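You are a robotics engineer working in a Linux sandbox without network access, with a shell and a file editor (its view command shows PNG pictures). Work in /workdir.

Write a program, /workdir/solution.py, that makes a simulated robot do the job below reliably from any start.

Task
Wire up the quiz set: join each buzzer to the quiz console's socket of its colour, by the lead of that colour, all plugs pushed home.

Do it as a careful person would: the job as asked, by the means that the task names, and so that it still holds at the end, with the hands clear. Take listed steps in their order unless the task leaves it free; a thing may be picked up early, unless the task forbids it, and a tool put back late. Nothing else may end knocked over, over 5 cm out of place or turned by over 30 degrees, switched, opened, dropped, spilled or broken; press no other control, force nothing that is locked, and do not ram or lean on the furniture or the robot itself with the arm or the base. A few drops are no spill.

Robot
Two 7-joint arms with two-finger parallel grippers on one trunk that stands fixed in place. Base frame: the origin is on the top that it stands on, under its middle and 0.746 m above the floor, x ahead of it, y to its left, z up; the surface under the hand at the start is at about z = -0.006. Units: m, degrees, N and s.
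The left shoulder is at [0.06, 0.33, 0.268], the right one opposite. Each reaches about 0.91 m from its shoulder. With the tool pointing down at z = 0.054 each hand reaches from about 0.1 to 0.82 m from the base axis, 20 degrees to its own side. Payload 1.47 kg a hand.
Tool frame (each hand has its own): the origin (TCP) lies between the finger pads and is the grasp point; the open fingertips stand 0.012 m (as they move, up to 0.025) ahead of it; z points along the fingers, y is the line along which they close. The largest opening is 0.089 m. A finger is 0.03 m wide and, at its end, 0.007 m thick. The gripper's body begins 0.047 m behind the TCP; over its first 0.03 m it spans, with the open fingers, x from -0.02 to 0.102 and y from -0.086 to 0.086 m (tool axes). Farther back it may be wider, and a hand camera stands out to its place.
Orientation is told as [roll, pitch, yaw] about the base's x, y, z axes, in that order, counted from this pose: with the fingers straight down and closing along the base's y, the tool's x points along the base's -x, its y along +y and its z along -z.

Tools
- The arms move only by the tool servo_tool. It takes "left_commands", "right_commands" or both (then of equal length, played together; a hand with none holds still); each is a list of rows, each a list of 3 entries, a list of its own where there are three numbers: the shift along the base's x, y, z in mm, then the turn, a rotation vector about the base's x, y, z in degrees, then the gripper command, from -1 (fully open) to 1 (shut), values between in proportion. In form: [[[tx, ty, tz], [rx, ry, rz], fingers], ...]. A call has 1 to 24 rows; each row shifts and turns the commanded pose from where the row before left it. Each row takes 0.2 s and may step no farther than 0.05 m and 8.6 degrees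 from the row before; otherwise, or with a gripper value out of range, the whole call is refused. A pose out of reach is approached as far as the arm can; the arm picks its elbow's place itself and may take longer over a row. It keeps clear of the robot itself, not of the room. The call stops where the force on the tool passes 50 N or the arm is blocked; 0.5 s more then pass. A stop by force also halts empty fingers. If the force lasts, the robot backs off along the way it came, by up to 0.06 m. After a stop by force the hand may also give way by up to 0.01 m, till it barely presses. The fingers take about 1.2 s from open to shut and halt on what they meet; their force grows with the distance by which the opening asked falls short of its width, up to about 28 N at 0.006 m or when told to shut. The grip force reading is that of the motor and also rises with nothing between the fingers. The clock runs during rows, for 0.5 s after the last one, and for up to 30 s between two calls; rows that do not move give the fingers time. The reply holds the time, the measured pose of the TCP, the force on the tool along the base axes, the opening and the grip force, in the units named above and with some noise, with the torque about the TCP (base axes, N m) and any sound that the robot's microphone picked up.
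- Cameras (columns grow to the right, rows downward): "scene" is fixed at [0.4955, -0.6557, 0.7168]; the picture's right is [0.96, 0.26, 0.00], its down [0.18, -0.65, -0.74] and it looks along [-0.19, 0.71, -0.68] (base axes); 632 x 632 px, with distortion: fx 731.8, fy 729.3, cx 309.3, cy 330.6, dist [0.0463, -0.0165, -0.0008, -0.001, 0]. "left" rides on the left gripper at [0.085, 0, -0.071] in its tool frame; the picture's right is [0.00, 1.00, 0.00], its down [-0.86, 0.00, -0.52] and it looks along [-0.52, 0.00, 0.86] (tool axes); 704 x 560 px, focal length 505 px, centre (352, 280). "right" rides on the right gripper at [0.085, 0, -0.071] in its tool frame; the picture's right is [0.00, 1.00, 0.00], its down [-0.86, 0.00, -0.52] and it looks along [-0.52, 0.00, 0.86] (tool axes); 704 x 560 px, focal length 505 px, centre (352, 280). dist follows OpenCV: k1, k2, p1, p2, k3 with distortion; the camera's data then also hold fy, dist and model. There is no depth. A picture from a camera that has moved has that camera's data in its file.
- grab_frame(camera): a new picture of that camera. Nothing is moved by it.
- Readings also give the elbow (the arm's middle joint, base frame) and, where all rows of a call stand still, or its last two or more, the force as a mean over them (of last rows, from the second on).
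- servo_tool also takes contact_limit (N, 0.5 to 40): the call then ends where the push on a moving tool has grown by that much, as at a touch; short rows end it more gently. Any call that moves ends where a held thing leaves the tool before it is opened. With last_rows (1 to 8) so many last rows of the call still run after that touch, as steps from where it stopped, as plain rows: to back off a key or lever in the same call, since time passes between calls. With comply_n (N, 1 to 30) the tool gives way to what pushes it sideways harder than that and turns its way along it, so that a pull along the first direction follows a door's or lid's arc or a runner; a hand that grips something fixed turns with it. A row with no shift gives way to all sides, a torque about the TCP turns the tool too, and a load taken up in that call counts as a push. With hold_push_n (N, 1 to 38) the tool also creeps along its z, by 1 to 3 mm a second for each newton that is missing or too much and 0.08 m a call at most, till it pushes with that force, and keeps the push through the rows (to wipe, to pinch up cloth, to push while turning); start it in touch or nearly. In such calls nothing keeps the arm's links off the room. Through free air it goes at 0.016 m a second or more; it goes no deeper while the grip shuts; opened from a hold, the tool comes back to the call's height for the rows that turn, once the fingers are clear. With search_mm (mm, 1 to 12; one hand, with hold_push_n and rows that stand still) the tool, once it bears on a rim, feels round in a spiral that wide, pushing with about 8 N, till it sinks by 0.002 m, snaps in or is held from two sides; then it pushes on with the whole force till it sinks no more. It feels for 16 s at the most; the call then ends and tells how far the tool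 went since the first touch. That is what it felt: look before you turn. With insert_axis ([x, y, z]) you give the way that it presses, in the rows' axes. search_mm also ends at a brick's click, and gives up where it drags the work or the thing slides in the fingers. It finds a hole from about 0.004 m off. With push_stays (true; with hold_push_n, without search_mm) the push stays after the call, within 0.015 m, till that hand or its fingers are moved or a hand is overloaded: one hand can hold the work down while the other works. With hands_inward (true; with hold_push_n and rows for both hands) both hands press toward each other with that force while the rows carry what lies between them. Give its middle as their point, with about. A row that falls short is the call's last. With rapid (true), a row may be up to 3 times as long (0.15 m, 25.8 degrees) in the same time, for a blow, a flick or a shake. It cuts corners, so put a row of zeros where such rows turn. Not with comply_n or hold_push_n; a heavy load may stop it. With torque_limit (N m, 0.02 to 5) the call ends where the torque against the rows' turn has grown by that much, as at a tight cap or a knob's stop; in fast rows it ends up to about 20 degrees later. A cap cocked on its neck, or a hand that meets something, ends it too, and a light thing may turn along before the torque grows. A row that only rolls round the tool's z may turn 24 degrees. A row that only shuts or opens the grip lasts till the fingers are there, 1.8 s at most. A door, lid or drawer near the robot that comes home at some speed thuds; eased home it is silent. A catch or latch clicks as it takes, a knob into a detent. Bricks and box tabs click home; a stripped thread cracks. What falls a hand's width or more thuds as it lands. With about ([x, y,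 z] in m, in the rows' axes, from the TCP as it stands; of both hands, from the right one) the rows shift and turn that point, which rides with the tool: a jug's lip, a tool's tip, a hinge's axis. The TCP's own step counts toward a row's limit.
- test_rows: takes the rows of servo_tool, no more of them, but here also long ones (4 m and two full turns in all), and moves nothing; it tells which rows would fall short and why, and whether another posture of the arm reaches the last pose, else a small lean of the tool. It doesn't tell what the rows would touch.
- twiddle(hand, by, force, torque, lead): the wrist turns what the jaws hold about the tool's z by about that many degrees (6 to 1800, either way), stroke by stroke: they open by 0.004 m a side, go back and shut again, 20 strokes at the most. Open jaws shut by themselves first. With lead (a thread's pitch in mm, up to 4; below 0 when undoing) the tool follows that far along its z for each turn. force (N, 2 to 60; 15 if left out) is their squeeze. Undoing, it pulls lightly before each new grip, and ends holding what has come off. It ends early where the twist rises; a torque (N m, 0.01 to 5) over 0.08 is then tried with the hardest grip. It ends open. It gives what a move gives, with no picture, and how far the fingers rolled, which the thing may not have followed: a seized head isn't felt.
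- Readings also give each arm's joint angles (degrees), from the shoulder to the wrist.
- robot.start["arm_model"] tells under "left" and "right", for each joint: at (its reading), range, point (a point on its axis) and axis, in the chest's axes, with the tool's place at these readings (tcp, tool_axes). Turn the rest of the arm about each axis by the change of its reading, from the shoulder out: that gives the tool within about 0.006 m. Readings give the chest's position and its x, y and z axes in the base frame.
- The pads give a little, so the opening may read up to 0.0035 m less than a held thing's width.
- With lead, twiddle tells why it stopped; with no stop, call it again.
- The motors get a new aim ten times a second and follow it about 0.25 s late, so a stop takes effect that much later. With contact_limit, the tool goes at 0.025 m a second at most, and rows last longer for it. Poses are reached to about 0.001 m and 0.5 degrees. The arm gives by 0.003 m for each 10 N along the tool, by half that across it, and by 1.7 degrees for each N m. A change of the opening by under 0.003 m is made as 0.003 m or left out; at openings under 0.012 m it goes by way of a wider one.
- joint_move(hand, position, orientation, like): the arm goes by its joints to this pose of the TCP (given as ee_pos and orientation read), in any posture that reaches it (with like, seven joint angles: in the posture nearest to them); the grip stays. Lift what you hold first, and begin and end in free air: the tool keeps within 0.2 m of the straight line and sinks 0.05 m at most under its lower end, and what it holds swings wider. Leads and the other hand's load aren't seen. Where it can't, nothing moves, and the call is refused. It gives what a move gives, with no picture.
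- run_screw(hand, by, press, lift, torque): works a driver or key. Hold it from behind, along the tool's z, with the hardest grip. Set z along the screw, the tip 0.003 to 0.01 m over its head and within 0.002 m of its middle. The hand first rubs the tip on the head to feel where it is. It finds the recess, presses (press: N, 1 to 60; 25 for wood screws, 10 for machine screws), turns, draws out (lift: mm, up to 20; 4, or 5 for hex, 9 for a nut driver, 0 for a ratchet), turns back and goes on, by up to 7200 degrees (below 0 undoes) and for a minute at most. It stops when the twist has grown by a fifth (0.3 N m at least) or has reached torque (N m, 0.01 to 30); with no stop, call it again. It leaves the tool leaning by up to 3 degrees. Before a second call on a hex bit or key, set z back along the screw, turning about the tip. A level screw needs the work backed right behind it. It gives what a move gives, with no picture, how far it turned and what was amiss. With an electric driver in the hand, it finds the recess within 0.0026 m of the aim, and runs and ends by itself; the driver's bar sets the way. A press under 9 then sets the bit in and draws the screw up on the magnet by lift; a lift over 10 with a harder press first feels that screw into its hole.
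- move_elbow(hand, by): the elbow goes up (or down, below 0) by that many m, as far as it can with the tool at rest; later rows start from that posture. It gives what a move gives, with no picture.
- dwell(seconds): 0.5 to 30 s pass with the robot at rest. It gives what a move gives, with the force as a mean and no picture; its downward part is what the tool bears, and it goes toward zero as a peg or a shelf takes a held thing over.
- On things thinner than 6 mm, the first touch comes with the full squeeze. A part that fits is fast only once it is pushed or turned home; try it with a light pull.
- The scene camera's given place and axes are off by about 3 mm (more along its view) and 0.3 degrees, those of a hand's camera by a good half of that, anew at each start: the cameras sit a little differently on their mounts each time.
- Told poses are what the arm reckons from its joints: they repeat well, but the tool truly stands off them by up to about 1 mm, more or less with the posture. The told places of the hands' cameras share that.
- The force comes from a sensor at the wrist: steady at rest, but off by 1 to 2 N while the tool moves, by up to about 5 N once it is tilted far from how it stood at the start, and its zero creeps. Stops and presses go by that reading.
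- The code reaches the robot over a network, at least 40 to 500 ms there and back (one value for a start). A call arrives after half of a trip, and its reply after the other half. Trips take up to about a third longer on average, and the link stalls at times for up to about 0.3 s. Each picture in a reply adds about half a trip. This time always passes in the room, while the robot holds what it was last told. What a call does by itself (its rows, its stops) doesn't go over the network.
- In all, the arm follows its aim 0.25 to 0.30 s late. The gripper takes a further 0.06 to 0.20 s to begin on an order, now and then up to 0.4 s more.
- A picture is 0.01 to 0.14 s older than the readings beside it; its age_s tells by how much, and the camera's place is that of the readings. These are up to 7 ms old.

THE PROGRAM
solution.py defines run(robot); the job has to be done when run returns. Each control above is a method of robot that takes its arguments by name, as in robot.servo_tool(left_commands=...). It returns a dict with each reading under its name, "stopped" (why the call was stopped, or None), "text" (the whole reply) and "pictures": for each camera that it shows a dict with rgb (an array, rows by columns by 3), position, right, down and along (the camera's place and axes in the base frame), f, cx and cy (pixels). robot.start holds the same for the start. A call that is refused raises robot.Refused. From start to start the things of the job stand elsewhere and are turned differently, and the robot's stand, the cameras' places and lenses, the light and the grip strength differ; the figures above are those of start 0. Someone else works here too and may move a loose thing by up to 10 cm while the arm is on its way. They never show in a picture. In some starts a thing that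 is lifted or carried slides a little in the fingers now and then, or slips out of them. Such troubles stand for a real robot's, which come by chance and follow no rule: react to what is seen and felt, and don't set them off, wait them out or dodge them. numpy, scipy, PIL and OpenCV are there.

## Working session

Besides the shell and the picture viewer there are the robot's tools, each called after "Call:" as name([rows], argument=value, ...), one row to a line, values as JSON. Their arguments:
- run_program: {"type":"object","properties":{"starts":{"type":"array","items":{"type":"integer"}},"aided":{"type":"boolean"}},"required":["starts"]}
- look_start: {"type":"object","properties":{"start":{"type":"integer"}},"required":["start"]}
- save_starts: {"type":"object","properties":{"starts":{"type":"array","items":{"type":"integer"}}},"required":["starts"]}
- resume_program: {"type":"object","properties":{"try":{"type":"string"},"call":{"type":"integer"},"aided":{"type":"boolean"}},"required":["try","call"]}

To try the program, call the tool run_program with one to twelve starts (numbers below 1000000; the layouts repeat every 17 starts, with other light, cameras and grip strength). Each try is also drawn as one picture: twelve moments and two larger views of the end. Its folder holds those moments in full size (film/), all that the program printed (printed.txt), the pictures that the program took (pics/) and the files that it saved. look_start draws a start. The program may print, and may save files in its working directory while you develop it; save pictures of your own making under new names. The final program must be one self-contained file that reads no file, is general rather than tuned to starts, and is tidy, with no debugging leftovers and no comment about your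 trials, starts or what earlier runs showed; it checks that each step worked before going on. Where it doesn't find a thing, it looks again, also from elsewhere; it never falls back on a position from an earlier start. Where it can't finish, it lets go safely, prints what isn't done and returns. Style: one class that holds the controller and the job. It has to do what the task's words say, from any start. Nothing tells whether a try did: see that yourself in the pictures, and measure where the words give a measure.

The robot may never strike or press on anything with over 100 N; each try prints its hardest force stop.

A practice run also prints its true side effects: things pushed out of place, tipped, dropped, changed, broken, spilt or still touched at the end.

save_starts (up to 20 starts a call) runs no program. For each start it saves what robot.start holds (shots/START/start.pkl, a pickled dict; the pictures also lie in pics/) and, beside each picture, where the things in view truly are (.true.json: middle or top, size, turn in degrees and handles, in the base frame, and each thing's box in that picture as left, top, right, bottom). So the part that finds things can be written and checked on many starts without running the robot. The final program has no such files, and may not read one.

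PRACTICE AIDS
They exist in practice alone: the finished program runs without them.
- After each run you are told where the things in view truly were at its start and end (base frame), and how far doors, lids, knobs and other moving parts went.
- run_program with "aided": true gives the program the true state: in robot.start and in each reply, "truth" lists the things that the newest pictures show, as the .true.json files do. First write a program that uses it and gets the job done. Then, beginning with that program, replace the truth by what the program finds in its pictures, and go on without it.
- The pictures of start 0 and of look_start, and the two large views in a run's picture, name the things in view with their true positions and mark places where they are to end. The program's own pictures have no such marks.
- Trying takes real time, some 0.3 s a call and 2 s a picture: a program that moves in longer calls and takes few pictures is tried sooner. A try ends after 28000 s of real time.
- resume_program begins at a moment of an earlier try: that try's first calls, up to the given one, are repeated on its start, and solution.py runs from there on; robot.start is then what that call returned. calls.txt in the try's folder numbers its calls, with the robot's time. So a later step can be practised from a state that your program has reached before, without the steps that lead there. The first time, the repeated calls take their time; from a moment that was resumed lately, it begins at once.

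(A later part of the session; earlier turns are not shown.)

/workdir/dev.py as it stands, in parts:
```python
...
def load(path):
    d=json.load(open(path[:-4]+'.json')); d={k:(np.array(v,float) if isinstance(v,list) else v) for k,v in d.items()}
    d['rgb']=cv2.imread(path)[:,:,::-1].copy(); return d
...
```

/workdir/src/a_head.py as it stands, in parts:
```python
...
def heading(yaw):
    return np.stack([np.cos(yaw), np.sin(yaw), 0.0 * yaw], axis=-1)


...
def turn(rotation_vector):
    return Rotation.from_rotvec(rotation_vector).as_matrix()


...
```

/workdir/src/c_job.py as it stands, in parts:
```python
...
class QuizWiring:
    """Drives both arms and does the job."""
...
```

```bash
cd /workdir && cat src/z_dev.py; cat ed.py; cat mkresume.py; cat t_plan.py; cat off.py; cat showpk.py
```

```text
# ======================= development only =======================
import pickle, time, traceback, os, base64, zlib
np.set_printoptions(precision=1, suppress=True, linewidth=200)
RESUME = None


def _mm(x):
    return np.round(np.asarray(x, float) * 1000, 1)


def _pose(p):
    return "(%d,%d,%d|%d,%d,%d)" % (*np.round(p[:3] * 1000), *np.round(p[3:] / DEG))


class Counter:
    def __init__(self, robot):
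        self._robot, self.calls = robot, 0

    def __getattr__(self, name):
        value = getattr(self._robot, name)
        if name in ("servo_tool", "grab_frame", "move_elbow", "joint_move", "dwell", "test_rows"):
            self.calls += 1
        return value


class Dev(QuizWiring):
    n = 0
    truth = None
    peak = 0

    def log(self, *a):
        with open("log.txt", "a") as f:
            print(f"[{self.state['time_s']:.0f}s c{self.robot.calls}]", *a, file=f)

    def picture(self, camera):
        reply = self.robot.grab_frame(camera=camera)
        self.truth = reply.get("truth")
        view = make_view(reply["pictures"][camera])
        view.hand = camera
        self.n += 1
        self.last_picture = reply["pictures"][camera]
        return view

    def dump(self, kind, **more):
        pic = {k: v for k, v in self.last_picture.items() if k != "rgb"}
        pic["jpg"] = cv2.imencode(".png", self.last_picture["rgb"])[1]
        state = {k: v for k, v in self.state.items() if k not in ("pictures", "text")}
        pickle.dump(dict(picture=pic, truth=self.truth, state=state, table=self.table, seen_table=dict(self.seen_table),
                         scale=self.scale, **more), open(f"{kind}_{self.n:03d}.pkl", "wb"))

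    def keep(self):
        names = "shoulder wrist_sense opening table table_touched seen_table seen_middle scale row domes sockets console n parking tries_left".split()
        pickle.dump({k: getattr(self, k) for k in names}, open(f"job_{self.robot.calls:04d}.bin", "wb"))

    def true_plug(self, colour, front, hint=None):
        best = None
        for t in self.truth or ():
            if t["name"] == colour + " plug":
                yaw, pitch = (t["yaw"] + 90) * DEG, (t["tilt"] - 90) * DEG
                axis = heading(yaw) * np.cos(pitch) + UP * np.sin(pitch)
                if hint is not None and axis @ heading(hint) < 0 and self.state["time_s"] > 60:
                    axis, yaw = -axis, yaw + np.pi
                f = np.array(t["centre"]) + 0.005 * axis
                if best is None or np.linalg.norm(f - front) < np.linalg.norm(best[0] - front):
                    best = f, yaw, t
        return best

    def send(self, hand, steps, **options):
        ok = super().send(hand, steps, **options)
        s = self.state
        f = self.force(hand)
        self.peak = max(self.peak, np.linalg.norm(f))
        if "hold_push_n" in options:
            self.searched = (s["stopped"] or "-").split(": ", 1)[-1]
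            self.searched = self.searched[:7] if "sank" in self.searched else "ODD " + self.searched[:90]
        elif (s["stopped"] and (options.get("contact_limit") != 3 or "passed" in s["stopped"])) or s.get("heard") not in (None, "snap"):
            self.log("  SEND", hand, options, str(s["stopped"]).split(": ", 1)[-1].replace("the force on the tool changed by as much as was asked", "LIMIT" + " " * 70)[:70].strip(), "heard", s.get("heard"), "F", f, "w", s[hand + "_grip_width"])
        return ok

    def move(self, hand, *goals, **options):
        ok = super().move(hand, *goals, **options)
        if not ok and options.get("contact_limit") != 3 and not (self.state["stopped"] and "contact_limit" in options):
            self.log("  MISSED", hand, _pose(goals[-1]), "at", _pose(self.pose(hand)), np.round(self.state[hand + "_joint angles"]).astype(int),
                     [l.split("(", 1)[-1][:80] for l in self.state["text"].splitlines() if "short" in l][:1])
        return ok

    def find_row(self):
        if not RESUME:
            super().find_row()

    def find_sockets(self):
        if RESUME:
            return
        super().find_sockets()
        self.log("sockets: n %d scale %.3f table %s" % (len(self.sockets), self.scale, {h: float(_mm(z)) for h, z in self.seen_table.items()}), "row yaw %.1f" % (self.row.yaw / DEG), {h: _mm(p[:2]).round().tolist() for h, p in self.parking.items()})
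        for k, s in self.sockets.items():
            self.log("    sock", k, {h[0]: _mm(p).tolist() for h, p in s.seen.items()}, "yaw %.1f r %.2f" % (s.yaw / DEG, s.radius * 1000))

    def note_plugs(self, view):
        found = super().note_plugs(view)
        out = []
        for p in found:
            t = self.true_plug(p.colour, p.front, p.yaw)
            e = t and _mm((p.front - t[0]) @ turn(UP * t[1]))[:2]
            out.append(f"{p.colour[0]}({p.front[0]:.3f},{p.front[1]:.3f};{wrap(p.yaw) / DEG:.0f}|{p.sureness:.1f})"
                       + (f"BAD{e}{wrap(p.yaw - t[1]) / DEG:.0f}" if t and (abs(e).max() > 5 or abs(wrap(p.yaw - t[1])) > 8 * DEG) else ""))
        self.log(f" look#{self.n}", view.hand[0], *out)
        self.dump("table", hand=view.hand, solids=[tuple(x) for x in self.solids()], pose=self.pose(view.hand),
                  found=[(p.colour, p.front, p.yaw, p.cord) for p in found])
        return found

    def step(self, g):
        self.keep()
        self.log("step", g.hand[0], g.plug.colour, g.part, _pose(g.pose), g.socket and g.socket.box, "%.2f" % g.cost)
        super().step(g)

    def pick(self, g):
        table, plan = self.table, g.pose
        ok = super().pick(g)
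        self.log(f"PICK#{self.n}", "ok" if ok else "FAILED", g.hand[0], g.plug.colour, g.part, _pose(plan), g.socket and (g.socket.box, round(g.roll / DEG)),
                 "o%.0f c%.1f" % (g.opening * 1000, g.cost), "CROWDED" * bool(g.crowded), "dz", _mm(self.pose(g.hand)[2] - plan[2]), "w", _mm(self.state[g.hand + "_grip_width"]))
        return ok

    def draw_out(self, g):
        super().draw_out(g)
        self.log("  draw", _mm(apart(self.pose(g.hand), g.pose)))

    def shed(self, g):
        ok = super().shed(g)
        self.log("  SHED", ok)
        return ok

    def check_grip(self, g):
        prior = g.front.copy(), g.axis.copy()
        f0 = self.force(g.hand)
        ok = super().check_grip(g)
        pose = self.pose(g.hand)
        axes = tool_axes(pose)
        t = self.true_plug(g.plug.colour, pose[:3] + axes @ g.front, pose[5])
        self.log(f"  grip#{self.n}", "ok" if ok[0] else "UNFIT", "HOOKED" * ok[1], "prior", _mm(prior[0]), "fit", _mm(g.front), "%.1f" % (np.arcsin(g.axis[2]) / DEG),
                 *(("true", _mm((t[0] - pose[:3]) @ axes), 90 - t[2]["tilt"]) if t else ()), "F%.0f" % np.linalg.norm(f0))
        self.dump("grip", hand=g.hand, pose=pose, prior=prior, as_seen=True, colour=g.plug.colour, width=g.width, socket=(g.socket.seen.get(g.hand), g.socket.yaw))
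        return ok

    def push_in(self, g):
        self.peak = 0
        out = super().push_in(g)
        mouth = self.aimed(g, g.socket, 0.0, g.roll)
        self.log("  push", "in" if out else "OUT", self.searched, _mm((self.pose(g.hand) - mouth)[:3] @ turn(UP * g.socket.yaw)), "snap" if self.snapped else "nosnap", "peak %.0f" % self.peak)
        return out

    def push_from_behind(self, socket, gap):
        self.peak = 0
        super().push_from_behind(socket, gap)
        self.log("  behind", socket.colour, socket.box, _mm(gap), "snap" if self.snapped else "NOSNAP", "peak %.0f" % self.peak)

    def plug_in_afresh(self, socket, gap, view):
        self.log("  AFRESH", socket.colour, socket.box, _mm(gap))
        super().plug_in_afresh(socket, gap, view)

    def inspect(self, slant):
        self.keep()
        ok = super().inspect(slant)
        self.log("INSPECT", ok)
        return ok

    def make_sure(self, socket, view):
        place = self.seen_place(socket, view.hand)
        gap = seat_gap(view, socket, place, self.scale)
        t = self.true_plug(socket.colour, place, socket.yaw)
        self.log(f"  seat#{self.n}", socket.colour, socket.box, "NONE" if gap is None else _mm(gap), *(("true", _mm((place - t[0]) @ heading(socket.yaw))) if t else ()))
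        self.dump("seat", hand=view.hand, solids=[tuple(x) for x in self.solids()], pose=self.pose(view.hand), sockets={k: vars(s) for k, s in self.sockets.items()})
        return super().make_sure(socket, view)

    def survey(self, thorough):
        self.log("survey", "THOROUGH" * thorough)
        super().survey(thorough)

    def look_along_cords(self):
        self.log("  ALONG")
        super().look_along_cords()

    def follow_cords(self):
        super().follow_cords()
        self.log("  FOLLOW", [(p.colour, _mm(p.front), len(p.cord)) for p in self.plugs])

    def lay_down(self, g):
        super().lay_down(g)
        self.log("  LAID", _pose(self.pose(g.hand)))


def run(robot):
    if RESUME:
        job = Dev.__new__(Dev)
        vars(job).update(pickle.loads(zlib.decompress(base64.b64decode(RESUME))), robot=Counter(robot), state=robot.start, plugs=[], setbacks=[], snapped=False)
        if "left_ee_pos" not in robot.start:
            job.state = robot.dwell(seconds=0.5)
    else:
        job = Dev(Counter(robot))
    t0 = time.time()
    try:
        job.run()
    except Exception:
        job.log(traceback.format_exc())
        print("CRASH", traceback.format_exc()[-600:])
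    job.log("END real %.0f" % (time.time() - t0))
class Ed:
    def __init__(s,p): s.p='/workdir/src/'+p; s.s=open(s.p).read()
    def rep(s,a,b,new):
        i=s.s.index(a); j=s.s.index(b,i); s.s=s.s[:i]+new+s.s[j:]
    def sub(s,a,b,n=1):
        assert s.s.count(a)>=1,a
        assert n==0 or s.s.count(a)==n,(a,s.s.count(a))
        s.s=s.s.replace(a,b)
    def save(s): open(s.p,'w').write(s.s)
import sys,glob,base64,zlib,os
# mkresume.py run start call : dev build that resumes from job_<call>.bin
f=f'/workdir/runs/{int(sys.argv[1]):03d}_start{sys.argv[2]}/job_{int(sys.argv[3]):04d}.bin'
os.system('/workdir/build.sh dev')
s=open('/workdir/solution.py').read().replace('RESUME = None','RESUME = %r'%base64.b64encode(zlib.compress(open(f,'rb').read())).decode())
open('/workdir/solution.py','w').write(s)
# t_plan.py RUN.START:n jobcall : plan from a dumped picture
from off import *
import time
a=sys.argv[1]; d,v=load(a); r=a.split(':')[0].split('.')
jobs=sorted(glob.glob(f"runs/{int(r[0]):03d}_start{r[1]}/job_*.bin")); jb=[f for f in jobs if int(f[-8:-4])<=int(sys.argv[2])][-1]
j=S.QuizWiring.__new__(S.QuizWiring); vars(j).update(pickle.load(open(jb,'rb')),state=d['state'],plugs=[],setbacks=[])
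t=time.time(); f=j.note_plugs(v); print([(p.colour,p.front.round(3),round(p.yaw/S.DEG)) for p in f],'%.1fs'%(time.time()-t))
for p in f:
    t=time.time(); g=j.plan([p])
    print(p.colour,g and (g.hand,g.part,(g.pose[:3]*1000).round(),(g.pose[3:]/S.DEG).round(),g.socket and g.socket.box,round(g.cost,2),g.crowded),'%.1fs'%(time.time()-t))
    if g and not g.socket:
        t=time.time(); q=j.resting_place(g); print('  rest',(q[:3]*1000).round(),(q[3:]/S.DEG).round(),'%.1fs'%(time.time()-t))
"""offline harness: rebuild a view from a table_NNN.pkl"""
import pickle,glob,cv2,numpy as np,importlib.util,sys
from PIL import Image
spec=importlib.util.spec_from_loader('S',None); S=importlib.util.module_from_spec(spec)
exec(''.join(open('/workdir/src/'+f).read() for f in ('a_head.py','b_plugs.py','c_job.py')),S.__dict__)
def load(a):
    r,n=a.split(':')
    f=glob.glob(f"/workdir/runs/{int(r.split(chr(46))[0]):03d}_start{(r.split(chr(46))+[chr(42)])[1]}/*_{int(n):03d}.pkl")[0]
    d=pickle.load(open(f,'rb'))
    d['picture']['rgb']=cv2.imdecode(d['picture']['jpg'],1)
    v=S.make_view(d['picture']); v.hand=d['hand']
    return d,v
def table(a):
    d,v=load(a)
    j=S.QuizWiring.__new__(S.QuizWiring)
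    j.state=d['state']; j.table=d['table']; j.seen_table=d['seen_table']; j.scale=d['scale']
    j.pose=lambda h:d['pose']; j.solids=lambda:d['solids']
    j.read_table(v)
    return d,v,j
def draw(v,pts,im,c=(255,255,255),closed=False):
    cv2.polylines(im,[np.int32(np.round(S.project(v,np.asarray(pts))*16))],closed,c,1,cv2.LINE_AA,4)
import sys,pickle,cv2,numpy as np
from PIL import Image
# showpk.py out.png cols scale run:n ...
out,cols,sc=sys.argv[1],int(sys.argv[2]),float(sys.argv[3])
import glob
ims=[]
for a in sys.argv[4:]:
    r,n=a.split(':')
    f=glob.glob(f"runs/{int(r.split(chr(46))[0]):03d}_start{(r.split(chr(46))+[chr(42)])[1]}/*_{int(n):03d}.pkl")[0]
    d=pickle.load(open(f,'rb'))
    im=cv2.imdecode(d['picture']['jpg'],1)
    im=cv2.resize(im,None,fx=sc,fy=sc,interpolation=cv2.INTER_AREA if sc<1 else cv2.INTER_CUBIC)
    cv2.putText(im,a,(3,14),0,0.5,(255,255,255),1)
    ims.append(im)
while len(ims)%cols: ims.append(ims[0]*0)
Image.fromarray(np.vstack([np.hstack(ims[i:i+cols]) for i in range(0,len(ims),cols)])).save(out)
```

```bash
cd /workdir && cp -r src src_020 && grep -nE "step|PICK|ALONG|survey|look#" runs/020_start104/log.txt | cut -c1-170 | sed -n 1,90p
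```

```text
10:[19s c15] survey 
11:[22s c18]  look#7 l r(0.406,0.084;45|2.3) r(0.346,0.016;40|2.3) y(0.369,0.219;45|2.5) y(0.324,0.121;62|2.4) b(0.401,-0.047;15|2.0)
12:[29s c21]  look#8 r r(0.402,0.083;46|2.2) r(0.342,0.015;41|2.2) y(0.320,0.121;62|2.3) y(0.364,0.219;46|2.3) g(0.389,-0.282;-34|2.1) b(0.406,-0.129;7|2.2) b(0.398,-0.04
13:[32s c23]  look#9 r g(0.386,-0.282;-36|2.3) g(0.379,-0.359;-15|2.1) b(0.404,-0.127;6|2.3)
14:[32s c23] step r blue barrel (377,-54,18|0,0,376) console 0.65
15:[40s c29]  look#12 r r(0.342,0.015;41|2.2) r(0.402,0.083;45|2.1) b(0.406,-0.129;7|2.1) b(0.397,-0.049;16|2.0)
16:[48s c34] PICK#12 ok r blue barrel (376,-55,18|0,0,376) ('console', 0) o27 c0.6  dz -0.7 w 15.3
19:[74s c49] step r red barrel (319,-5,17|0,0,401) console 0.73
20:[77s c51]  look#14 r r(0.402,0.082;45|2.1) r(0.364,0.030;47|2.0)
21:[77s c51] step l yellow barrel (349,203,17|0,0,46) buzzer 0.98
22:[84s c54]  look#15 l r(0.404,0.087;40|1.4) y(0.369,0.220;45|2.5)
23:[92s c59] PICK#15 ok l yellow barrel (353,205,17|0,0,45) ('buzzer', 0) o27 c0.9  dz 0.3 w 15.3
26:[119s c74] step r green barrel (358,-354,18|0,0,345) buzzer 1.02
27:[124s c77]  look#17 r g(0.386,-0.279;-34|2.2) g(0.378,-0.358;-15|2.0)
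28:[132s c82] PICK#17 ok r green barrel (357,-352,18|0,0,345) ('buzzer', 0) o27 c1.0  dz 0.2 w 15.3
31:[166s c98] step r blue barrel (384,-132,17|0,0,367) buzzer 1.33
32:[168s c100]  look#19 r g(0.389,-0.279;-32|1.0) b(0.405,-0.128;7|2.1)
33:[176s c105] PICK#19 ok r blue barrel (383,-130,17|0,0,367) ('buzzer', 0) o27 c1.3  dz 0.2 w 15.3
36:[212s c121] step r green barrel (367,-265,18|0,0,328) console 1.33
37:[215s c124]  look#21 r g(0.391,-0.275;-38|2.0)
38:[215s c124] step l yellow barrel (309,102,18|0,0,62) console 1.49
39:[221s c127]  look#22 l r(0.405,0.085;40|2.2) y(0.325,0.125;61|2.5)
40:[229s c132] PICK#22 ok l yellow barrel (315,106,18|0,0,61) ('console', 0) o27 c1.3  dz 0.0 w 15.3
43:[261s c147] step l red barrel (391,73,18|0,0,40) buzzer 1.06
44:[263s c149]  look#24 l r(0.406,0.084;40|2.2)
45:[271s c154] PICK#24 ok l red barrel (392,72,18|0,0,40) ('buzzer', 0) o27 c1.0  dz 0.2 w 15.3
48:[307s c168] step r green pin (413,-293,18|0,0,322) None 2.64
49:[312s c171]  look#26 r g(0.391,-0.275;-39|2.2)
50:[312s c171] step r green barrel (368,-255,18|0,0,321) console 1.03
51:[313s c173]  look#27 r g(0.391,-0.275;-38|2.0)
52:[313s c173] step l red cord (327,-12,18|0,0,60) None 2.91
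53:[320s c176]  look#28 l
54:[327s c181] PICK#28 FAILED l red cord (327,-12,18|0,0,60) None o14 c2.9  dz 0.3 w 0.0
55:[331s c185]  look#29 l
56:[331s c185] survey 
57:[334s c187]  look#30 l
58:[340s c190]  look#31 r g(0.393,-0.278;-39|2.1)
59:[343s c192]  look#32 r r(0.428,-0.081;-34|1.5)BAD[-0.2 -4.7]-11 g(0.391,-0.276;-38|2.2)
60:[343s c192] step r green pin (409,-289,18|0,0,322) None 2.73
61:[347s c194]  look#33 r g(0.390,-0.275;-39|2.2)
62:[347s c194] step r green barrel (367,-255,18|0,0,321) console 1.37
63:[349s c196]  look#34 r g(0.391,-0.275;-38|2.0)
64:[349s c196] step r green pin (414,-292,18|0,0,322) None 3.09
65:[351s c198]  look#35 r g(0.391,-0.275;-39|2.1)
66:[351s c198] step r green barrel (368,-255,18|0,0,321) console 1.70
67:[353s c200]  look#36 r g(0.391,-0.275;-38|2.0)
68:[353s c200] step r green pin (413,-292,18|0,0,322) None 3.41
69:[355s c202]  look#37 r g(0.391,-0.275;-39|2.1)
70:[355s c202] step r green barrel (368,-255,18|0,0,321) console 2.01
71:[357s c204]  look#38 r g(0.391,-0.275;-38|2.0)
72:[357s c204] step r green pin (413,-293,18|0,0,322) None 3.73
73:[359s c206]  look#39 r g(0.391,-0.275;-39|2.1)
74:[359s c206] step r green barrel (368,-255,18|0,0,321) console 2.35
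75:[360s c208]  look#40 r g(0.391,-0.275;-38|2.0)
76:[360s c208] step r green pin (414,-292,18|0,0,322) None 4.05
77:[363s c210]  look#41 r g(0.390,-0.275;-39|2.1)
78:[363s c210] step r green barrel (368,-255,18|0,0,321) console 2.65
79:[364s c212]  look#42 r g(0.391,-0.275;-38|2.0)
80:[364s c212] step l green pin (413,-293,18|0,0,-38) None 4.34
81:[372s c215]  look#43 l g(0.395,-0.277;-39|2.0)
82:[372s c215] step l green barrel (372,-257,18|0,0,-39) console 1.54
83:[374s c217]  look#44 l g(0.394,-0.277;-39|1.9)
84:[374s c217] step r green pin (416,-294,18|0,0,321) None 3.43
85:[382s c220]  look#45 r g(0.390,-0.275;-39|2.1)
86:[382s c220] step r green barrel (368,-255,18|0,0,321) console 3.03
87:[383s c222]  look#46 r g(0.391,-0.275;-38|2.0)
88:[383s c222]   ALONG
89:[390s c225]  look#47 l g(0.395,-0.275;-38|2.1)
90:[396s c228]  look#48 r g(0.393,-0.277;-38|2.1)
91:[396s c228] step l green barrel (369,-259,18|0,0,-38) console 1.85
92:[405s c231]  look#49 l g(0.394,-0.277;-39|2.0)
93:[405s c231] survey 
94:[409s c233]  look#50 l
95:[415s c236]  look#51 r g(0.393,-0.279;-39|2.1)
96:[418s c238]  look#52 r r(0.428,-0.081;-35|1.5)BAD[-0.5 -4.8]-12 g(0.391,-0.276;-38|2.2)
97:[418s c238] step l green pin (408,-289,18|0,0,-38) None 3.73
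98:[428s c241]  look#53 l g(0.395,-0.277;-39|2.1)
99:[428s c241] step l green barrel (372,-257,18|0,0,-39) console 1.98
100:[430s c243]  look#54 l g(0.395,-0.277;-39|2.0)
101:[430s c243] step r green pin (417,-295,18|0,0,321) None 3.84
102:[438s c246]  look#55 r g(0.390,-0.275;-39|2.1)
103:[438s c246] step r green barrel (368,-255,18|0,0,321) console 3.41
104:[440s c248]  look#56 r g(0.391,-0.275;-38|1.9)
105:[440s c248]   ALONG
106:[443s c250]  look#57 r g(0.394,-0.279;-38|2.0)
107:[445s c252]  look#58 r g(0.392,-0.277;-39|2.0)
108:[445s c252] step r green pin (413,-296,18|0,0,321) None 3.91
109:[449s c254]  look#59 r g(0.390,-0.275;-39|2.1)
110:[449s c254] survey 
111:[455s c257]  look#60 l
```

```bash
cd /workdir && grep -nE "step|PICK|ALONG|survey|look#|FOLLOW" runs/020_start104/log.txt | cut -c1-150 | sed -n 125,175p; ls runs/020_start104/*.bin | tr '\n' ' '
```

```text
151:[678s c359]  look#81 r
152:[678s c359] step r red barrel (403,-63,18|0,0,326) console 4.88
153:[681s c361]  look#82 r
154:[681s c361]   ALONG
155:[683s c363]  look#83 r
156:[683s c363] step r red barrel (403,-63,18|0,0,326) console 5.15
157:[686s c365]  look#84 r
158:[686s c365]   ALONG
159:[688s c367]  look#85 r
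160:[688s c367] step r red barrel (403,-63,18|0,0,326) console 5.40
161:[691s c369]  look#86 r
162:[691s c369]   ALONG
163:[694s c371]  look#87 r
164:[694s c371] step r red barrel (403,-63,18|0,0,326) console 5.66
165:[696s c373]  look#88 r
166:[696s c373]   ALONG
167:[699s c375]  look#89 r
168:[699s c375] step r red barrel (403,-63,18|0,0,326) console 5.93
169:[701s c377]  look#90 r
170:[701s c377]   ALONG
171:[704s c379]  look#91 r
172:[704s c379] step r red barrel (403,-63,18|0,0,326) console 6.18
173:[707s c381]  look#92 r
174:[707s c381]   ALONG
175:[710s c383]  look#93 r
176:[710s c383] step r red barrel (403,-63,18|0,0,326) console 6.44
177:[712s c385]  look#94 r
178:[712s c385]   ALONG
179:[715s c387]  look#95 r
180:[715s c387] step r red barrel (403,-63,18|0,0,326) console 6.71
181:[717s c389]  look#96 r
182:[717s c389]   ALONG
183:[720s c391]  look#97 r
184:[720s c391] step r red barrel (403,-63,18|0,0,326) console 6.96
185:[722s c393]  look#98 r
186:[722s c393]   ALONG
187:[725s c395]  look#99 r
188:[725s c395] step r red barrel (403,-63,18|0,0,326) console 7.22
189:[728s c397]  look#100 r
190:[728s c397]   ALONG
191:[731s c399]  look#101 r
192:[731s c399] step r red barrel (403,-63,18|0,0,326) console 7.49
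193:[733s c401]  look#102 r
194:[733s c401]   ALONG
195:[736s c403]  look#103 r
196:[736s c403] step r red barrel (403,-63,18|0,0,326) console 7.74
197:[738s c405]  look#104 r
198:[738s c405]   ALONG
199:[741s c407]  look#105 r
200:[741s c407] step r red barrel (403,-63,18|0,0,326) console 8.00
201:[744s c409]  look#106 r
runs/020_start104/job_0023.bin runs/020_start104/job_0049.bin runs/020_start104/job_0051.bin runs/020_start104/job_0074.bin runs/020_start104/job_0098.bin runs/020_start104/job_0121.bin runs/020_start104/job_0124.bin runs/020_start104/job_0147.bin runs/020_start104/job_0168.bin runs/020_start104/job_0171.bin runs/020_start104/job_0173.bin runs/020_start104/job_0192.bin runs/020_start104/job_0194.bin runs/020_start104/job_0196.bin runs/020_start104/job_0198.bin runs/020_start104/job_0200.bin runs/020_start104/job_0202.bin runs/020_start104/job_0204.bin runs/020_start104/job_0206.bin runs/020_start104/job_0208.bin runs/020_start104/job_0210.bin runs/020_start104/job_0212.bin runs/020_start104/job_0215.bin runs/020_start104/job_0217.bin runs/020_start104/job_0220.bin runs/020_start104/job_0228.bin runs/020_start104/job_0238.bin runs/020_start104/job_0241.bin runs/020_start104/job_0243.bin runs/020_start104/job_0246.bin runs/020_start104/job_0252.bin runs/020_start104/job_0262.bin runs/020_start104/job_0284.bin runs/020_start104/job_0304.bin runs/020_start104/job_0312.bin runs/020_start104/job_0328.bin runs/020_start104/job_0355.bin runs/020_start104/job_0359.bin runs/020_start104/job_0363.bin runs/020_start104/job_0367.bin runs/020_start104/job_0371.bin runs/020_start104/job_0375.bin runs/020_start104/job_0379.bin runs/020_start104/job_0383.bin runs/020_start104/job_0387.bin runs/020_start104/job_0391.bin runs/020_start104/job_0395.bin runs/020_start104/job_0399.bin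 runs/020_start104/job_0403.bin runs/020_start104/job_0407.bin runs/020_start104/job_0411.bin runs/020_start104/job_0418.bin runs/020_start104/job_0424.bin runs/020_start104/job_0430.bin runs/020_start104/job_0436.bin runs/020_start104/job_0442.bin runs/020_start104/job_0446.bin runs/020_start104/job_0452.bin runs/020_start104/job_0457.bin runs/020_start104/job_0462.bin runs/020_start104/job_0468.bin runs/020_start104/job_0473.bin runs/020_start104/job_0478.bin runs/020_start104/job_0482.bin runs/020_start104/job_0487.bin runs/020_start104/job_0492.bin runs/020_start104/job_0498.bin runs/020_start104/job_0503.bin runs/020_start104/job_0508.bin runs/020_start104/job_0512.bin runs/020_start104/job_0514.bin runs/020_start104/job_0526.bin runs/020_start104/job_0538.bin runs/020_start104/job_0550.bin runs/020_start104/job_0562.bin runs/020_start104/job_0596.bin 
```

```bash
cd /workdir && grep -nE "step|PICK|ALONG|survey|look#|FOLLOW" runs/020_start104/log.txt | cut -c1-150 | sed -n 92,126p; python3 showpk.py view/a.png 2 1 20.104:52 20.104:82 20.104:83 20.104:85
```

```text
113:[466s c262]  look#62 r g(0.391,-0.276;-38|2.1)
114:[466s c262] step l green cord (298,-179,18|0,0,-34) None 4.13
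115:[476s c265]  look#63 l g(0.394,-0.276;-39|2.1)
116:[485s c270] PICK#63 ok l green cord (301,-178,18|0,0,-30) None o20 c4.1  dz 0.5 w 3.6
118:[501s c277]  look#64 l g(0.285,-0.230;-52|2.1)
119:[501s c277] survey 
120:[505s c279]  look#65 l
121:[513s c282]  look#66 r g(0.284,-0.233;-50|2.1)
122:[515s c284]  look#67 r r(0.429,-0.080;-34|1.5)BAD[-0.3 -3.9]-11 g(0.281,-0.231;-53|2.2)
123:[515s c284] step r green cord (242,-167,18|0,0,284) None 4.05
124:[519s c286]  look#68 r g(0.284,-0.229;-51|2.0)
125:[527s c291] PICK#68 ok r green cord (242,-155,18|0,0,281) None o20 c4.0  dz 0.2 w 4.1
127:[541s c298]  look#69 r g(0.312,-0.166;-73|2.0)
128:[541s c298]   ALONG
129:[550s c301]  look#70 l g(0.315,-0.167;-74|2.4)
130:[559s c304]  look#71 r g(0.312,-0.169;-73|2.2)
131:[559s c304] step r red barrel (403,-63,18|0,0,326) console 4.37
132:[562s c306]  look#72 r g(0.311,-0.167;-71|1.7)
133:[562s c306]   ALONG
134:[569s c309]  look#73 l g(0.317,-0.166;-70|2.3)
135:[578s c312]  look#74 r g(0.312,-0.169;-73|2.3)
136:[578s c312] step l green cord (298,-85,18|0,0,265) None 4.41
137:[590s c316]  look#75 l g(0.313,-0.167;-73|2.1)
138:[599s c321] PICK#75 ok l green cord (300,-73,18|0,0,265) None o14 c4.4  dz 0.2 w 3.6
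140:[616s c328]  look#76 l g(0.175,-0.215;-119|2.0)
141:[616s c328] step r green barrel (186,-195,19|-4,2,241) console 2.97
142:[627s c332]  look#77 r g(0.176,-0.213;-119|2.0)
143:[634s c336] PICK#77 ok r green barrel (188,-192,19|-4,2,241) ('console', 0) o27 c2.8  dz -1.0 w 15.3
146:[669s c353]   ALONG
147:[672s c355]  look#79 r
148:[672s c355] step r red barrel (403,-63,18|0,0,326) console 4.62
149:[674s c357]  look#80 r
150:[674s c357]   ALONG
151:[678s c359]  look#81 r
152:[678s c359] step r red barrel (403,-63,18|0,0,326) console 4.88
```

View /workdir/view/a.png

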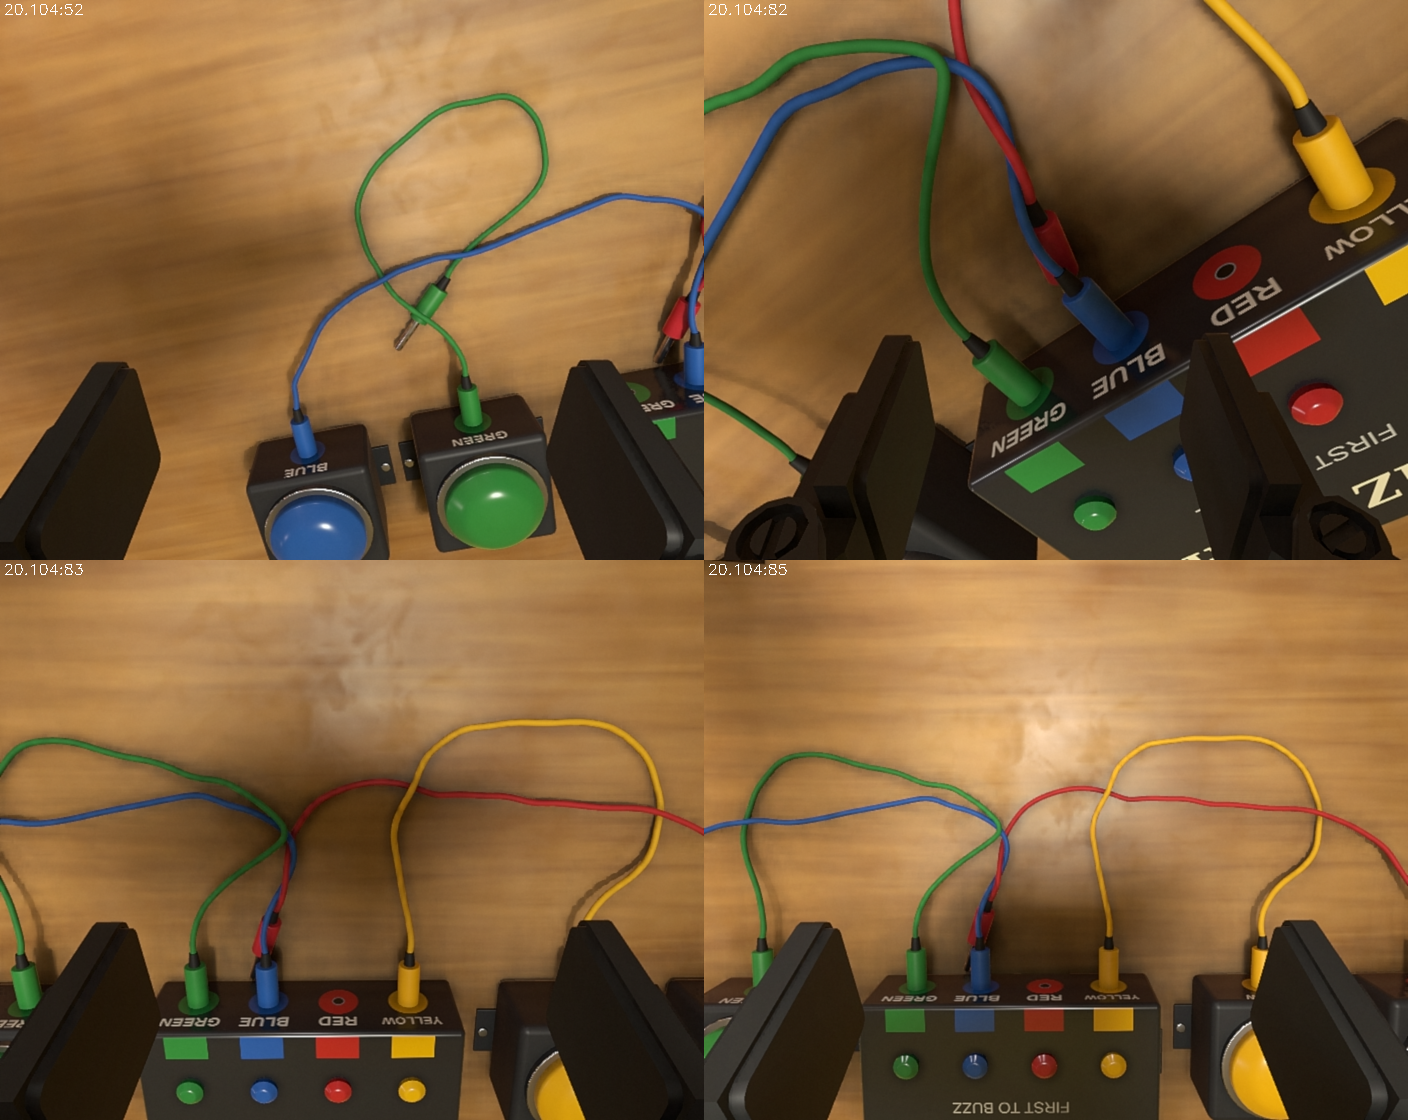

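```bash
cd /workdir && grep -n -B6 -A8 MISSED runs/020_start102/log.txt | cut -c1-210 | head -70; echo ======; tail -12 runs/020_start103/log.txt | cut -c1-220; cat t_elbow.py; head -3 runs/020_start103/calls.txt | cut -c1-600; ls runs/020_start103 | grep -v -E "pkl|bin"
```

```text
53-[364s c192] step l red cord (384,188,20|0,0,31) None 2.82
54-[368s c195]  look#29 l r(0.488,0.216;-2|2.2) r(0.465,0.197;1|2.1)
55-[378s c200] PICK#29 ok l red cord (385,188,20|0,0,31) None o20 c2.8  dz 0.2 w 3.4
56-[391s c205]   LAID (286,197,115|0,-1,24)
57-[394s c208]  look#30 l r(0.367,0.206;5|2.0) b(0.325,0.082;43|1.5)BAD[ 0.5 -2.2]-10
58-[394s c208] survey 
59:[405s c210]   MISSED left (319,375,286|1,13,357) at (311,374,288|1,14,356) [-172   33  168  134   -8   92  176] []
60-[406s c212]  look#31 l r(0.368,0.204;5|2.2) r(0.484,0.216;-4|2.2)
61-[406s c212] step l red barrel (464,217,20|0,0,356) buzzer 1.65
62:[409s c213]   MISSED left (464,217,129|0,0,356) at (355,336,247|0,10,354) [-175   27  175  138   -2   79  175] ['row 2: joint 1, 3, 7 at its end (1 is at the shoulder); short by 0.022 m and 2.0']
63-[409s c214]  look#32 l r(0.369,0.204;5|2.3)
64-[409s c214] step l red barrel (460,217,20|0,0,356) buzzer 1.71
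65:[411s c215]   MISSED left (460,217,129|0,0,356) at (361,331,241|0,9,354) [-175   26  175  138   -2   77  175] ['row 1: joint 1, 3, 7 at its end (1 is at the shoulder); short by 0.03 m and 2.0 ']
66-[411s c216]  look#33 l r(0.369,0.204;5|2.3)
67-[411s c216] step l red barrel (456,217,20|0,0,356) buzzer 1.80
68:[412s c217]   MISSED left (456,217,129|0,0,356) at (368,326,234|0,9,353) [-174   24  175  138   -1   75  176] ['row 1: joint 1, 3, 7 at its end (1 is at the shoulder); short by 0.026 m and 1.0']
69-[412s c218]  look#34 l r(0.369,0.204;5|2.3)
70-[412s c218] step l red barrel (464,217,20|0,0,356) buzzer 2.00
71:[416s c219]   MISSED left (464,217,129|0,0,356) at (374,320,227|-1,8,353) [-173   24  175  139   -1   73  176] ['row 1: joint 1, 3, 7 at its end (1 is at the shoulder); short by 0.034 m and 2.0']
72-[416s c220]  look#35 l r(0.369,0.204;5|2.3) r(0.485,0.217;0|2.2)
73:[418s c221]   MISSED left (467,217,90|0,0,360) at (379,316,220|-1,8,353) [-173   22  175  139   -1   71  176] ['row 1: joint 1, 3, 7 at its end (1 is at the shoulder); short by 0.03 m and 2.0 ']
74-[418s c221] PICK#35 FAILED l red barrel (467,217,20|0,0,360) ('buzzer', 0) o26 c1.9  dz 199.9 w 25.8
75-[422s c225]  look#36 l r(0.369,0.205;5|2.3)
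76-[422s c225] survey 
77-[424s c227]  look#37 l r(0.368,0.204;5|2.2) r(0.484,0.216;-4|2.1)
78-[424s c227] step r red pin (388,206,20|0,0,365) None 3.22
79-[435s c230]  look#38 r r(0.368,0.204;5|2.2) r(0.484,0.216;-3|2.1)
80-[435s c230] step r red barrel (348,203,20|0,0,365) console 1.26
81-[437s c232]  look#39 r r(0.483,0.215;-3|2.1) r(0.367,0.204;5|2.0)
82-[447s c237] PICK#39 ok r red barrel (347,203,20|0,0,365) ('console', 0) o26 c1.3  dz -0.2 w 14.1
83-[459s c239]   grip#40 ok  prior [-20.   -2.2  16.9] fit [-20.9  -2.2  16.9] -0.7 true [-21.7   0.6  18.6] 0 F0
84-[480s c253]   push in it sank [31.   0.9  0.2] snap peak 24
85-[483s c255] step l red barrel (463,217,19|0,0,357) buzzer 1.22
86:[488s c257]   MISSED left (463,217,129|0,0,357) at (456,311,162|0,0,353) [-172    9  175  138    0   51  176] ['row 5: joint 3, 7 at its end (1 is at the shoulder); short by 0.012 m and 1.0 de']
87-[488s c258]  look#41 l r(0.480,0.214;-21|2.3)
88-[497s c263] PICK#41 ok l red barrel (461,221,19|0,0,339) ('buzzer', 0) o26 c0.8  dz 0.3 w 14.1
89-[514s c265]   grip#42 ok  prior [-20.   -0.1  21.2] fit [-19.6  -0.1  21.9] 0.5 true [-18.3   0.6  18.8] 0 F1
90-[529s c274]   push in it sank [28.9 -0.5 -0.1] snap peak 22
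91-[532s c276]   ALONG
92-[539s c280]  look#43 r b(0.323,0.082;55|2.0)
93-[539s c280] step r blue cord (258,-48,20|0,0,358) None 3.19
94-[543s c282]  look#44 r b(0.323,0.083;54|2.0)
======
[761s c376]   seat#65 blue buzzer 0.1 true -2.1
[763s c378]   seat#66 green buzzer 0.2 true 0.2
[773s c382]   seat#67 green console -0.1 true 2.1
[773s c382]   seat#67 blue console 0.0 true 1.5
[773s c382]   seat#67 red console 1.7 true 1.0
[773s c382]   seat#67 yellow console 0.1 true 0.5
[776s c384]   seat#68 yellow buzzer 0.3 true -0.2
[779s c386]   seat#69 red buzzer 0.9 true -1.3
[779s c386] INSPECT True
[782s c387]   SEND right {} the arm was blocked; the commanded pose is now the measured one heard None F [-0.3  0.5 -0.1] w 0.0887
[782s c387]   MISSED right (478,-286,234|0,0,315) at (632,-127,176|1,0,328) [  -8   33   36   86  -20   66 -116] []
[782s c387] END real 1070
from off import *
for r in sys.argv[1:]:
    run,st=r.split('.')
    d0=f"runs/{int(run):03d}_start{st}"
    j=S.QuizWiring.__new__(S.QuizWiring); vars(j).update(pickle.load(open(sorted(glob.glob(d0+'/job_*.bin'))[-1],'rb')))
    out=[];last=None
    for f in sorted(glob.glob(d0+'/*.pkl'),key=lambda f:f[-7:]):
        d=pickle.load(open(f,'rb')); j.state=d['state']; h='right'
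        if d['hand']!=h: continue
        pose=j.pose(h); el=np.array(j.state[h+'_elbow'])
        aside=(el-j.shoulder[h])@S.heading(S.bearing(j.flange(h,pose))+np.pi/2)
        out.append('%s:%d/%d/%d'%(f[-7:-4],aside*1000,(el-j.row.origin)@S.heading(j.row.yaw)*1000,j.state[h+'_joint angles'][6]))
    print(r,'shoulder behind',int((j.shoulder['right']-j.row.origin)@S.heading(j.row.yaw)*1000),' '.join(out))
1 3.1 s servo_tool
2 6.9 s servo_tool
3 8.3 s move_elbow
calls.txt
film
film.png
log.txt
pics
printed.txt
solution.py
```

```bash
cd /workdir && cat > t_j3.py <<'E'
import glob,pickle,sys,numpy as np
for d0 in sorted(sum((glob.glob(f'runs/{int(r):03d}_start*') for r in sys.argv[1:]),[])):
    m={'left':[],'right':[]}
    for f in sorted(glob.glob(d0+'/*.pkl'),key=lambda f:f[-7:]):
        d=pickle.load(open(f,'rb'))
        m[d['hand']].append(d['state'][d['hand']+'_joint angles'])
    print(d0[5:],*[f"{h[0]}: J1 {np.min(a,0)[0]:.0f}..{np.max(a,0)[0]:.0f} J3 {np.min(a,0)[2]:.0f}..{np.max(a,0)[2]:.0f} n>110 {(abs(np.array(a)[:,2])>110).sum()}/{len(a)} |" for h,a in m.items() if a])
E
python3 t_j3.py 15 19 20; python3 - <<'E'
import glob,pickle,numpy as np
for f in sorted(glob.glob('/workdir/runs/020_start102/*.pkl'),key=lambda f:f[-7:]):
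    d=pickle.load(open(f,'rb'))
    if d['hand']=='left': print(f[-7:-4],np.round(d['state']['left_joint angles']).astype(int),np.round(np.array(d['state']['left_elbow'])*1000)-[60,330,0])
s=pickle.load(open('/workdir/shots/0/start.pkl','rb'))
print(s['arm_model']['left'])
print(s['arm_model']['right'])
E
python3 t_elbow.py 20.103 20.108
```

```text
015_start11 l: J1 -71..103 J3 -70..92 n>110 0/20 | r: J1 28..72 J3 -49..21 n>110 0/14 |
015_start12 l: J1 -8..86 J3 -81..39 n>110 0/19 | r: J1 9..95 J3 -70..0 n>110 0/14 |
015_start13 l: J1 10..64 J3 -39..20 n>110 0/18 | r: J1 24..100 J3 -100..3 n>110 0/19 |
015_start14 l: J1 -109..37 J3 -16..109 n>110 0/12 | r: J1 13..34 J3 -3..24 n>110 0/22 |
015_start8 l: J1 -2..60 J3 -74..22 n>110 0/29 | r: J1 -18..98 J3 -77..84 n>110 0/30 |
015_start9 l: J1 5..37 J3 -6..46 n>110 0/21 | r: J1 -74..49 J3 -15..61 n>110 0/17 |
019_start10 l: J1 16..79 J3 -79..0 n>110 0/14 | r: J1 -99..60 J3 -31..134 n>110 1/20 |
019_start15 l: J1 -81..36 J3 -11..80 n>110 0/17 | r: J1 -110..138 J3 -104..108 n>110 0/26 |
019_start16 l: J1 17..52 J3 -36..9 n>110 0/15 | r: J1 -12..80 J3 -76..39 n>110 0/18 |
019_start25 l: J1 4..67 J3 -28..24 n>110 0/20 | r: J1 10..102 J3 -101..11 n>110 0/15 |
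019_start26 l: J1 16..60 J3 -12..13 n>110 0/22 | r: J1 -46..64 J3 -66..56 n>110 0/23 |
019_start3 l: J1 27..76 J3 -76..2 n>110 0/16 | r: J1 -41..45 J3 -23..34 n>110 0/18 |
020_start102 l: J1 -175..59 J3 -17..175 n>110 19/29 | r: J1 -8..43 J3 9..32 n>110 0/13 |
020_start103 l: J1 -151..78 J3 -30..165 n>110 16/21 | r: J1 -5..27 J3 22..52 n>110 0/36 |
020_start104 l: J1 -13..58 J3 -14..46 n>110 0/61 | r: J1 8..78 J3 -91..19 n>110 0/107 |
020_start106 l: J1 -16..49 J3 -4..41 n>110 0/21 | r: J1 -91..72 J3 -38..76 n>110 0/32 |
020_start107 l: J1 -69..77 J3 -94..76 n>110 0/27 | r: J1 -148..40 J3 1..161 n>110 10/24 |
020_start108 l: J1 19..66 J3 -18..61 n>110 0/19 | r: J1 -6..30 J3 3..48 n>110 0/47 |
007 [-29 -33  16 134   4  90 161] [-94. -69. 542.]
008 [  58  -20  -17  126    2   84 -142] [-17.  55. 560.]
011 [  59   22   -7  106    3   52 -150] [  85. -131.  522.]
012 [  52   18  -12  130    7   33 -148] [  94. -102.  531.]
013 [  49  -13   -8  148   -3   44 -123] [ -4.  16. 565.]
017 [-25 -29  10 161   6  48 155] [-83. -49. 550.]
018 [-102  -10  109  150   20   28  167] [ 62. -54. 554.]
019 [-142   17  140  148  -14   46 -154] [-15.  55. 560.]
022 [-157   24  156  156  -13   47 -151] [-61.  50. 555.]
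023 [-120   -7  145  146    9   28 -165] [ 65. -54. 553.]
024 [-116   10  150  144   -6   44 -125] [ 22.  15. 565.]
025 [-115    0  142  134    0   46 -134] [ 48. -26. 561.]
026 [-112    5  143  140   -4   45 -120] [ 35.  -2. 564.]
027 [-107  -17  143  135   19   32 -162] [  67. -110.  537.]
028 [-105  -14  136  124   14   47 -161] [ 64. -96. 542.]
029 [-126   16  150  149  -11   45 -117] [  0.  45. 562.]
030 [-130   37  158  165  -18   50 -111] [-72. 117. 532.]
031 [-174   32  169  134   -7   91  176] [-108.   22.  544.]
032 [-175   27  175  138   -2   79  175] [-84.  11. 553.]
033 [-175   26  175  138   -2   77  175] [-80.  12. 555.]
034 [-174   24  175  138   -1   75  176] [-73.  12. 556.]
035 [-173   24  175  139   -1   73  176] [-69.  13. 557.]
036 [-170   14  171  148   -1   54  176] [-20.  12. 565.]
037 [-174   32  169  134   -7   90  175] [-110.   22.  544.]
041 [-172    9  175  138    0   51  176] [  8.   4. 566.]
042 [-137  -12  123  146   20   29  147] [ 93. -27. 549.]
050 [ -20   11   51  123  -11   51 -146] [ 99.  -7. 549.]
051 [ -36   -2   40  135    2   48 -168] [ 44. -10. 562.]
052 [-38   1  25 132  -1  48 165] [ 56.  16. 560.]
{'at': [-63.28, -21.48, 38.44, 114.45, 13.24, 82.87, 151.52], 'range': [[-175.0, 175.0], [-116.0, 118.0], [-175.0, 175.0], [-3.0, 181.0], [-175.0, 175.0], [-95.0, 178.0], [-175.0, 175.0]], 'point': [[0.06, 0.33, 0.0], [0.06, 0.33, 0.0], [0.0118, 0.2342, 0.2727], [0.0581, 0.2537, 0.2877], [0.3735, 0.4047, 0.3201], [0.3735, 0.4047, 0.3201], [0.4403, 0.441, 0.2231]], 'axis': [[0.0, 0.0, -1.0], [-0.8932, 0.4497, 0.0], [0.1647, 0.327, -0.9306], [-0.4394, 0.869, 0.2276], [-0.872, -0.4735, 0.1241], [-0.4771, 0.8788, 0.0005], [0.0002, -0.0004, 1.0]], 'slides': [False, False, False, False, False, False, False], 'tcp': [0.4402, 0.441, 0.0733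], 'tool_axes': [[-1.0, -0.0002, 0.0002], [-0.0002, 1.0, 0.0004], [-0.0002, 0.0004, -1.0]]}
{'at': [37.16, -10.79, 1.97, 119.31, 0.44, 71.42, -141.0], 'range': [[-175.0, 175.0], [-116.0, 118.0], [-175.0, 175.0], [-3.0, 181.0], [-175.0, 175.0], [-95.0, 178.0], [-175.0, 175.0]], 'point': [[0.06, -0.33, 0.0], [0.06, -0.33, 0.0], [0.0163, -0.3631, 0.2879], [0.0563, -0.3306, 0.2977], [0.3275, -0.1104, 0.2624], [0.3275, -0.1104, 0.2624], [0.3866, -0.0625, 0.1654]], 'axis': [[0.0, 0.0, 1.0], [-0.6041, 0.7969, 0.0], [-0.1492, -0.1131, 0.9823], [-0.6307, 0.776, -0.0065], [0.7371, 0.5965, -0.3177], [-0.6289, 0.7775, 0.0008], [0.0002, 0.0012, -1.0]], 'slides': [False, False, False, False, False, False, False], 'tcp': [0.3867, -0.0623, 0.0156], 'tool_axes': [[-1.0, 0.0007, -0.0002], [0.0007, 1.0, 0.0012], [0.0002, 0.0012, -1.0]]}
20.103 shoulder behind 192 010:-29/145/-58 011:-46/150/-43 012:-13/165/-54 013:-40/154/-61 014:18/154/15 015:-34/148/-42 016:10/165/-61 017:50/165/-20 018:-15/148/-51 019:37/168/-65 020:-50/138/-65 021:-46/145/-46 022:-26/168/-58 023:14/160/-83 033:-30/159/-76 036:-34/156/-84 040:29/175/-87 041:-30/151/-85 043:-34/154/-83 044:24/165/-68 045:-33/154/-84 046:34/170/-88 047:-35/155/-84 049:-38/157/-82 050:27/163/-68 051:-38/157/-83 052:39/165/-88 053:-42/161/-83 055:-41/158/-82 056:28/161/-69 057:-45/163/-82 058:48/158/-89 059:-49/166/-81 067:-18/172/-59 068:-52/166/-59 069:-28/138/-119
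20.108 shoulder behind 169 008:-22/130/-54 010:-47/125/-51 011:-50/132/-49 012:-41/115/-22 013:59/163/-5 014:-1/130/-51 015:43/160/-43 016:-46/137/-43 017:-52/119/-54 018:-28/93/-53 019:-41/135/-58 020:-29/135/-84 021:-63/121/-87 024:-24/114/-112 025:-33/103/-82 026:-12/77/-93 027:-38/116/-55 028:-30/145/-65 029:-16/135/-48 030:22/147/-60 037:-31/90/-53 038:-12/136/-40 040:-6/133/-69 041:-28/95/-99 042:-4/131/-38 044:-12/97/-56 045:-29/94/-115 046:-33/91/-112 047:-15/111/-72 048:-19/110/-53 049:-8/129/-54 052:-12/40/-79 053:-33/35/-106 056:-21/45/-125 057:-12/82/-66 060:-8/142/-64 061:-19/118/-69 062:-25/109/-118 063:-11/76/-58 064:-17/107/-63 066:16/192/-107 067:0/143/-59 068:-14/149/-84 069:-2/131/-59 072:-16/120/-50 073:-13/80/-62 074:-18/91/-102
```

```bash
cd /workdir && cat > fk.py <<'E'
from off import *
M=pickle.load(open('/workdir/shots/0/start.pkl','rb'))['arm_model']
def fk(h,q):
    m=M[h]; P=np.array(m['point']+[m['tcp']]); A=np.array(m['axis'])
    for i in range(7):
        R=S.turn(A[i]/np.linalg.norm(A[i])*(q[i]-m['at'][i])*S.DEG); o=P[i].copy()
        P[i+1:]=(P[i+1:]-o)@R.T+o; A[i+1:]=A[i+1:]@R.T
    return P+[0,0,0.268]
def job(r):
    run,st=r.split('.')
    j=S.QuizWiring.__new__(S.QuizWiring); vars(j).update(pickle.load(open(sorted(glob.glob(f"runs/{int(run):03d}_start{st}/job_*.bin"))[-1],'rb')))
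    return j
E
python3 - <<'E'
from fk import *
j=job('20.103')
print(j.row, j.parking)
d,v=load('20.103:69')
for q in (d['state']['right_joint angles'],[-8,33,36,86,-20,66,-116]):
    P=fk('right',q); print(np.round(q),np.round(P[[3,4,6,7]]*1000).tolist(),np.round((P-j.row.origin)@S.heading(j.row.yaw)*1000))
print(d['pose'][3:]/S.DEG)
E
tail -5 runs/020_start103/calls.txt; ls runs/020_start103/film; grep -l "blocked" runs/*/log.txt; grep -h -A1 "blocked" runs/01[2-9]*/log.txt | cut -c1-200 | head -30
```

```text
namespace(origin=array([ 0.447268  , -0.09914112,  0.        ]), yaw=np.float64(-1.4745132244741315), outward=array([[ 0.09613441, -0.99536836, -0.        ],
       [ 0.99536836,  0.09613441,  0.        ],
       [-0.99536836, -0.09613441, -0.        ]]), bounds=array([0.35167978, 0.98212676, 0.11487929])) {'left': array([0.44074927, 0.50749967, 0.268     ]), 'right': array([ 0.4777992 , -0.28609805,  0.268     ])}
[  11.   62.   33.   40.  -28.   84. -120.] [[330.0, -249.0, 365.0], [646.0, -100.0, 391.0], [709.0, -59.0, 293.0], [707.0, -58.0, 144.0]] [193. 193. 169. 138.  20.  20. -14. -16.]
[  -8   33   36   86  -20   66 -116] [[258.0, -327.0, 491.0], [566.0, -170.0, 427.0], [633.0, -129.0, 332.0], [636.0, -126.0, 183.0]] [193. 193. 230. 208.  82.  82.  48.  45.]
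[  0.63025251   1.13700562 331.        ]
383 775.5 s servo_tool
384 775.8 s grab_frame
385 778.6 s servo_tool
386 778.9 s grab_frame
387 781.7 s servo_tool
00_0s.png
01_24s.png
02_72s.png
03_97s.png
04_122s.png
05_185s.png
06_240s.png
07_341s.png
08_422s.png
09_522s.png
10_716s.png
11_782s.png
runs/012_start1/log.txt
runs/012_start6/log.txt
runs/020_start103/log.txt
[127s c86]   SEND right {} the arm was blocked (forearm on something outside); the commanded pose heard None F [ 0.  -0.3  0.3] w 0.0283
[127s c86]   MISSED right (245,-94,114|2,1,275) at (242,-81,99|2,1,275) [ 48 -19   5 160   6  39 -47] []
--
[428s c287]   SEND right {} the arm was blocked (forearm on something outside); the commanded pose heard None F [-0.2  0.3  0.1] w 0.028
[428s c287]   MISSED right (182,-149,115|3,7,264) at (181,-151,89|3,7,264) [ 26 -43  30 173  34  54 -58] []
--
[434s c291]   SEND right {} the arm was blocked (forearm on something outside); the commanded pose heard None F [0.1 0.4 0.3] w 0.0888
[434s c291]   MISSED right (520,-26,287|13,-1,264) at (179,-150,105|3,7,264) [ 22 -49  33 172  37  61 -61] []
--
[466s c306]   SEND right {} the arm was blocked; the commanded pose is now the measured one heard None F [ 4.4 -8.  -0.7] w 0.0036
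[466s c306]   MISSED right (422,30,51|0,0,276) at (475,-38,58|-5,-1,267) [  4  27  35 116 -28  47 -31] []
```

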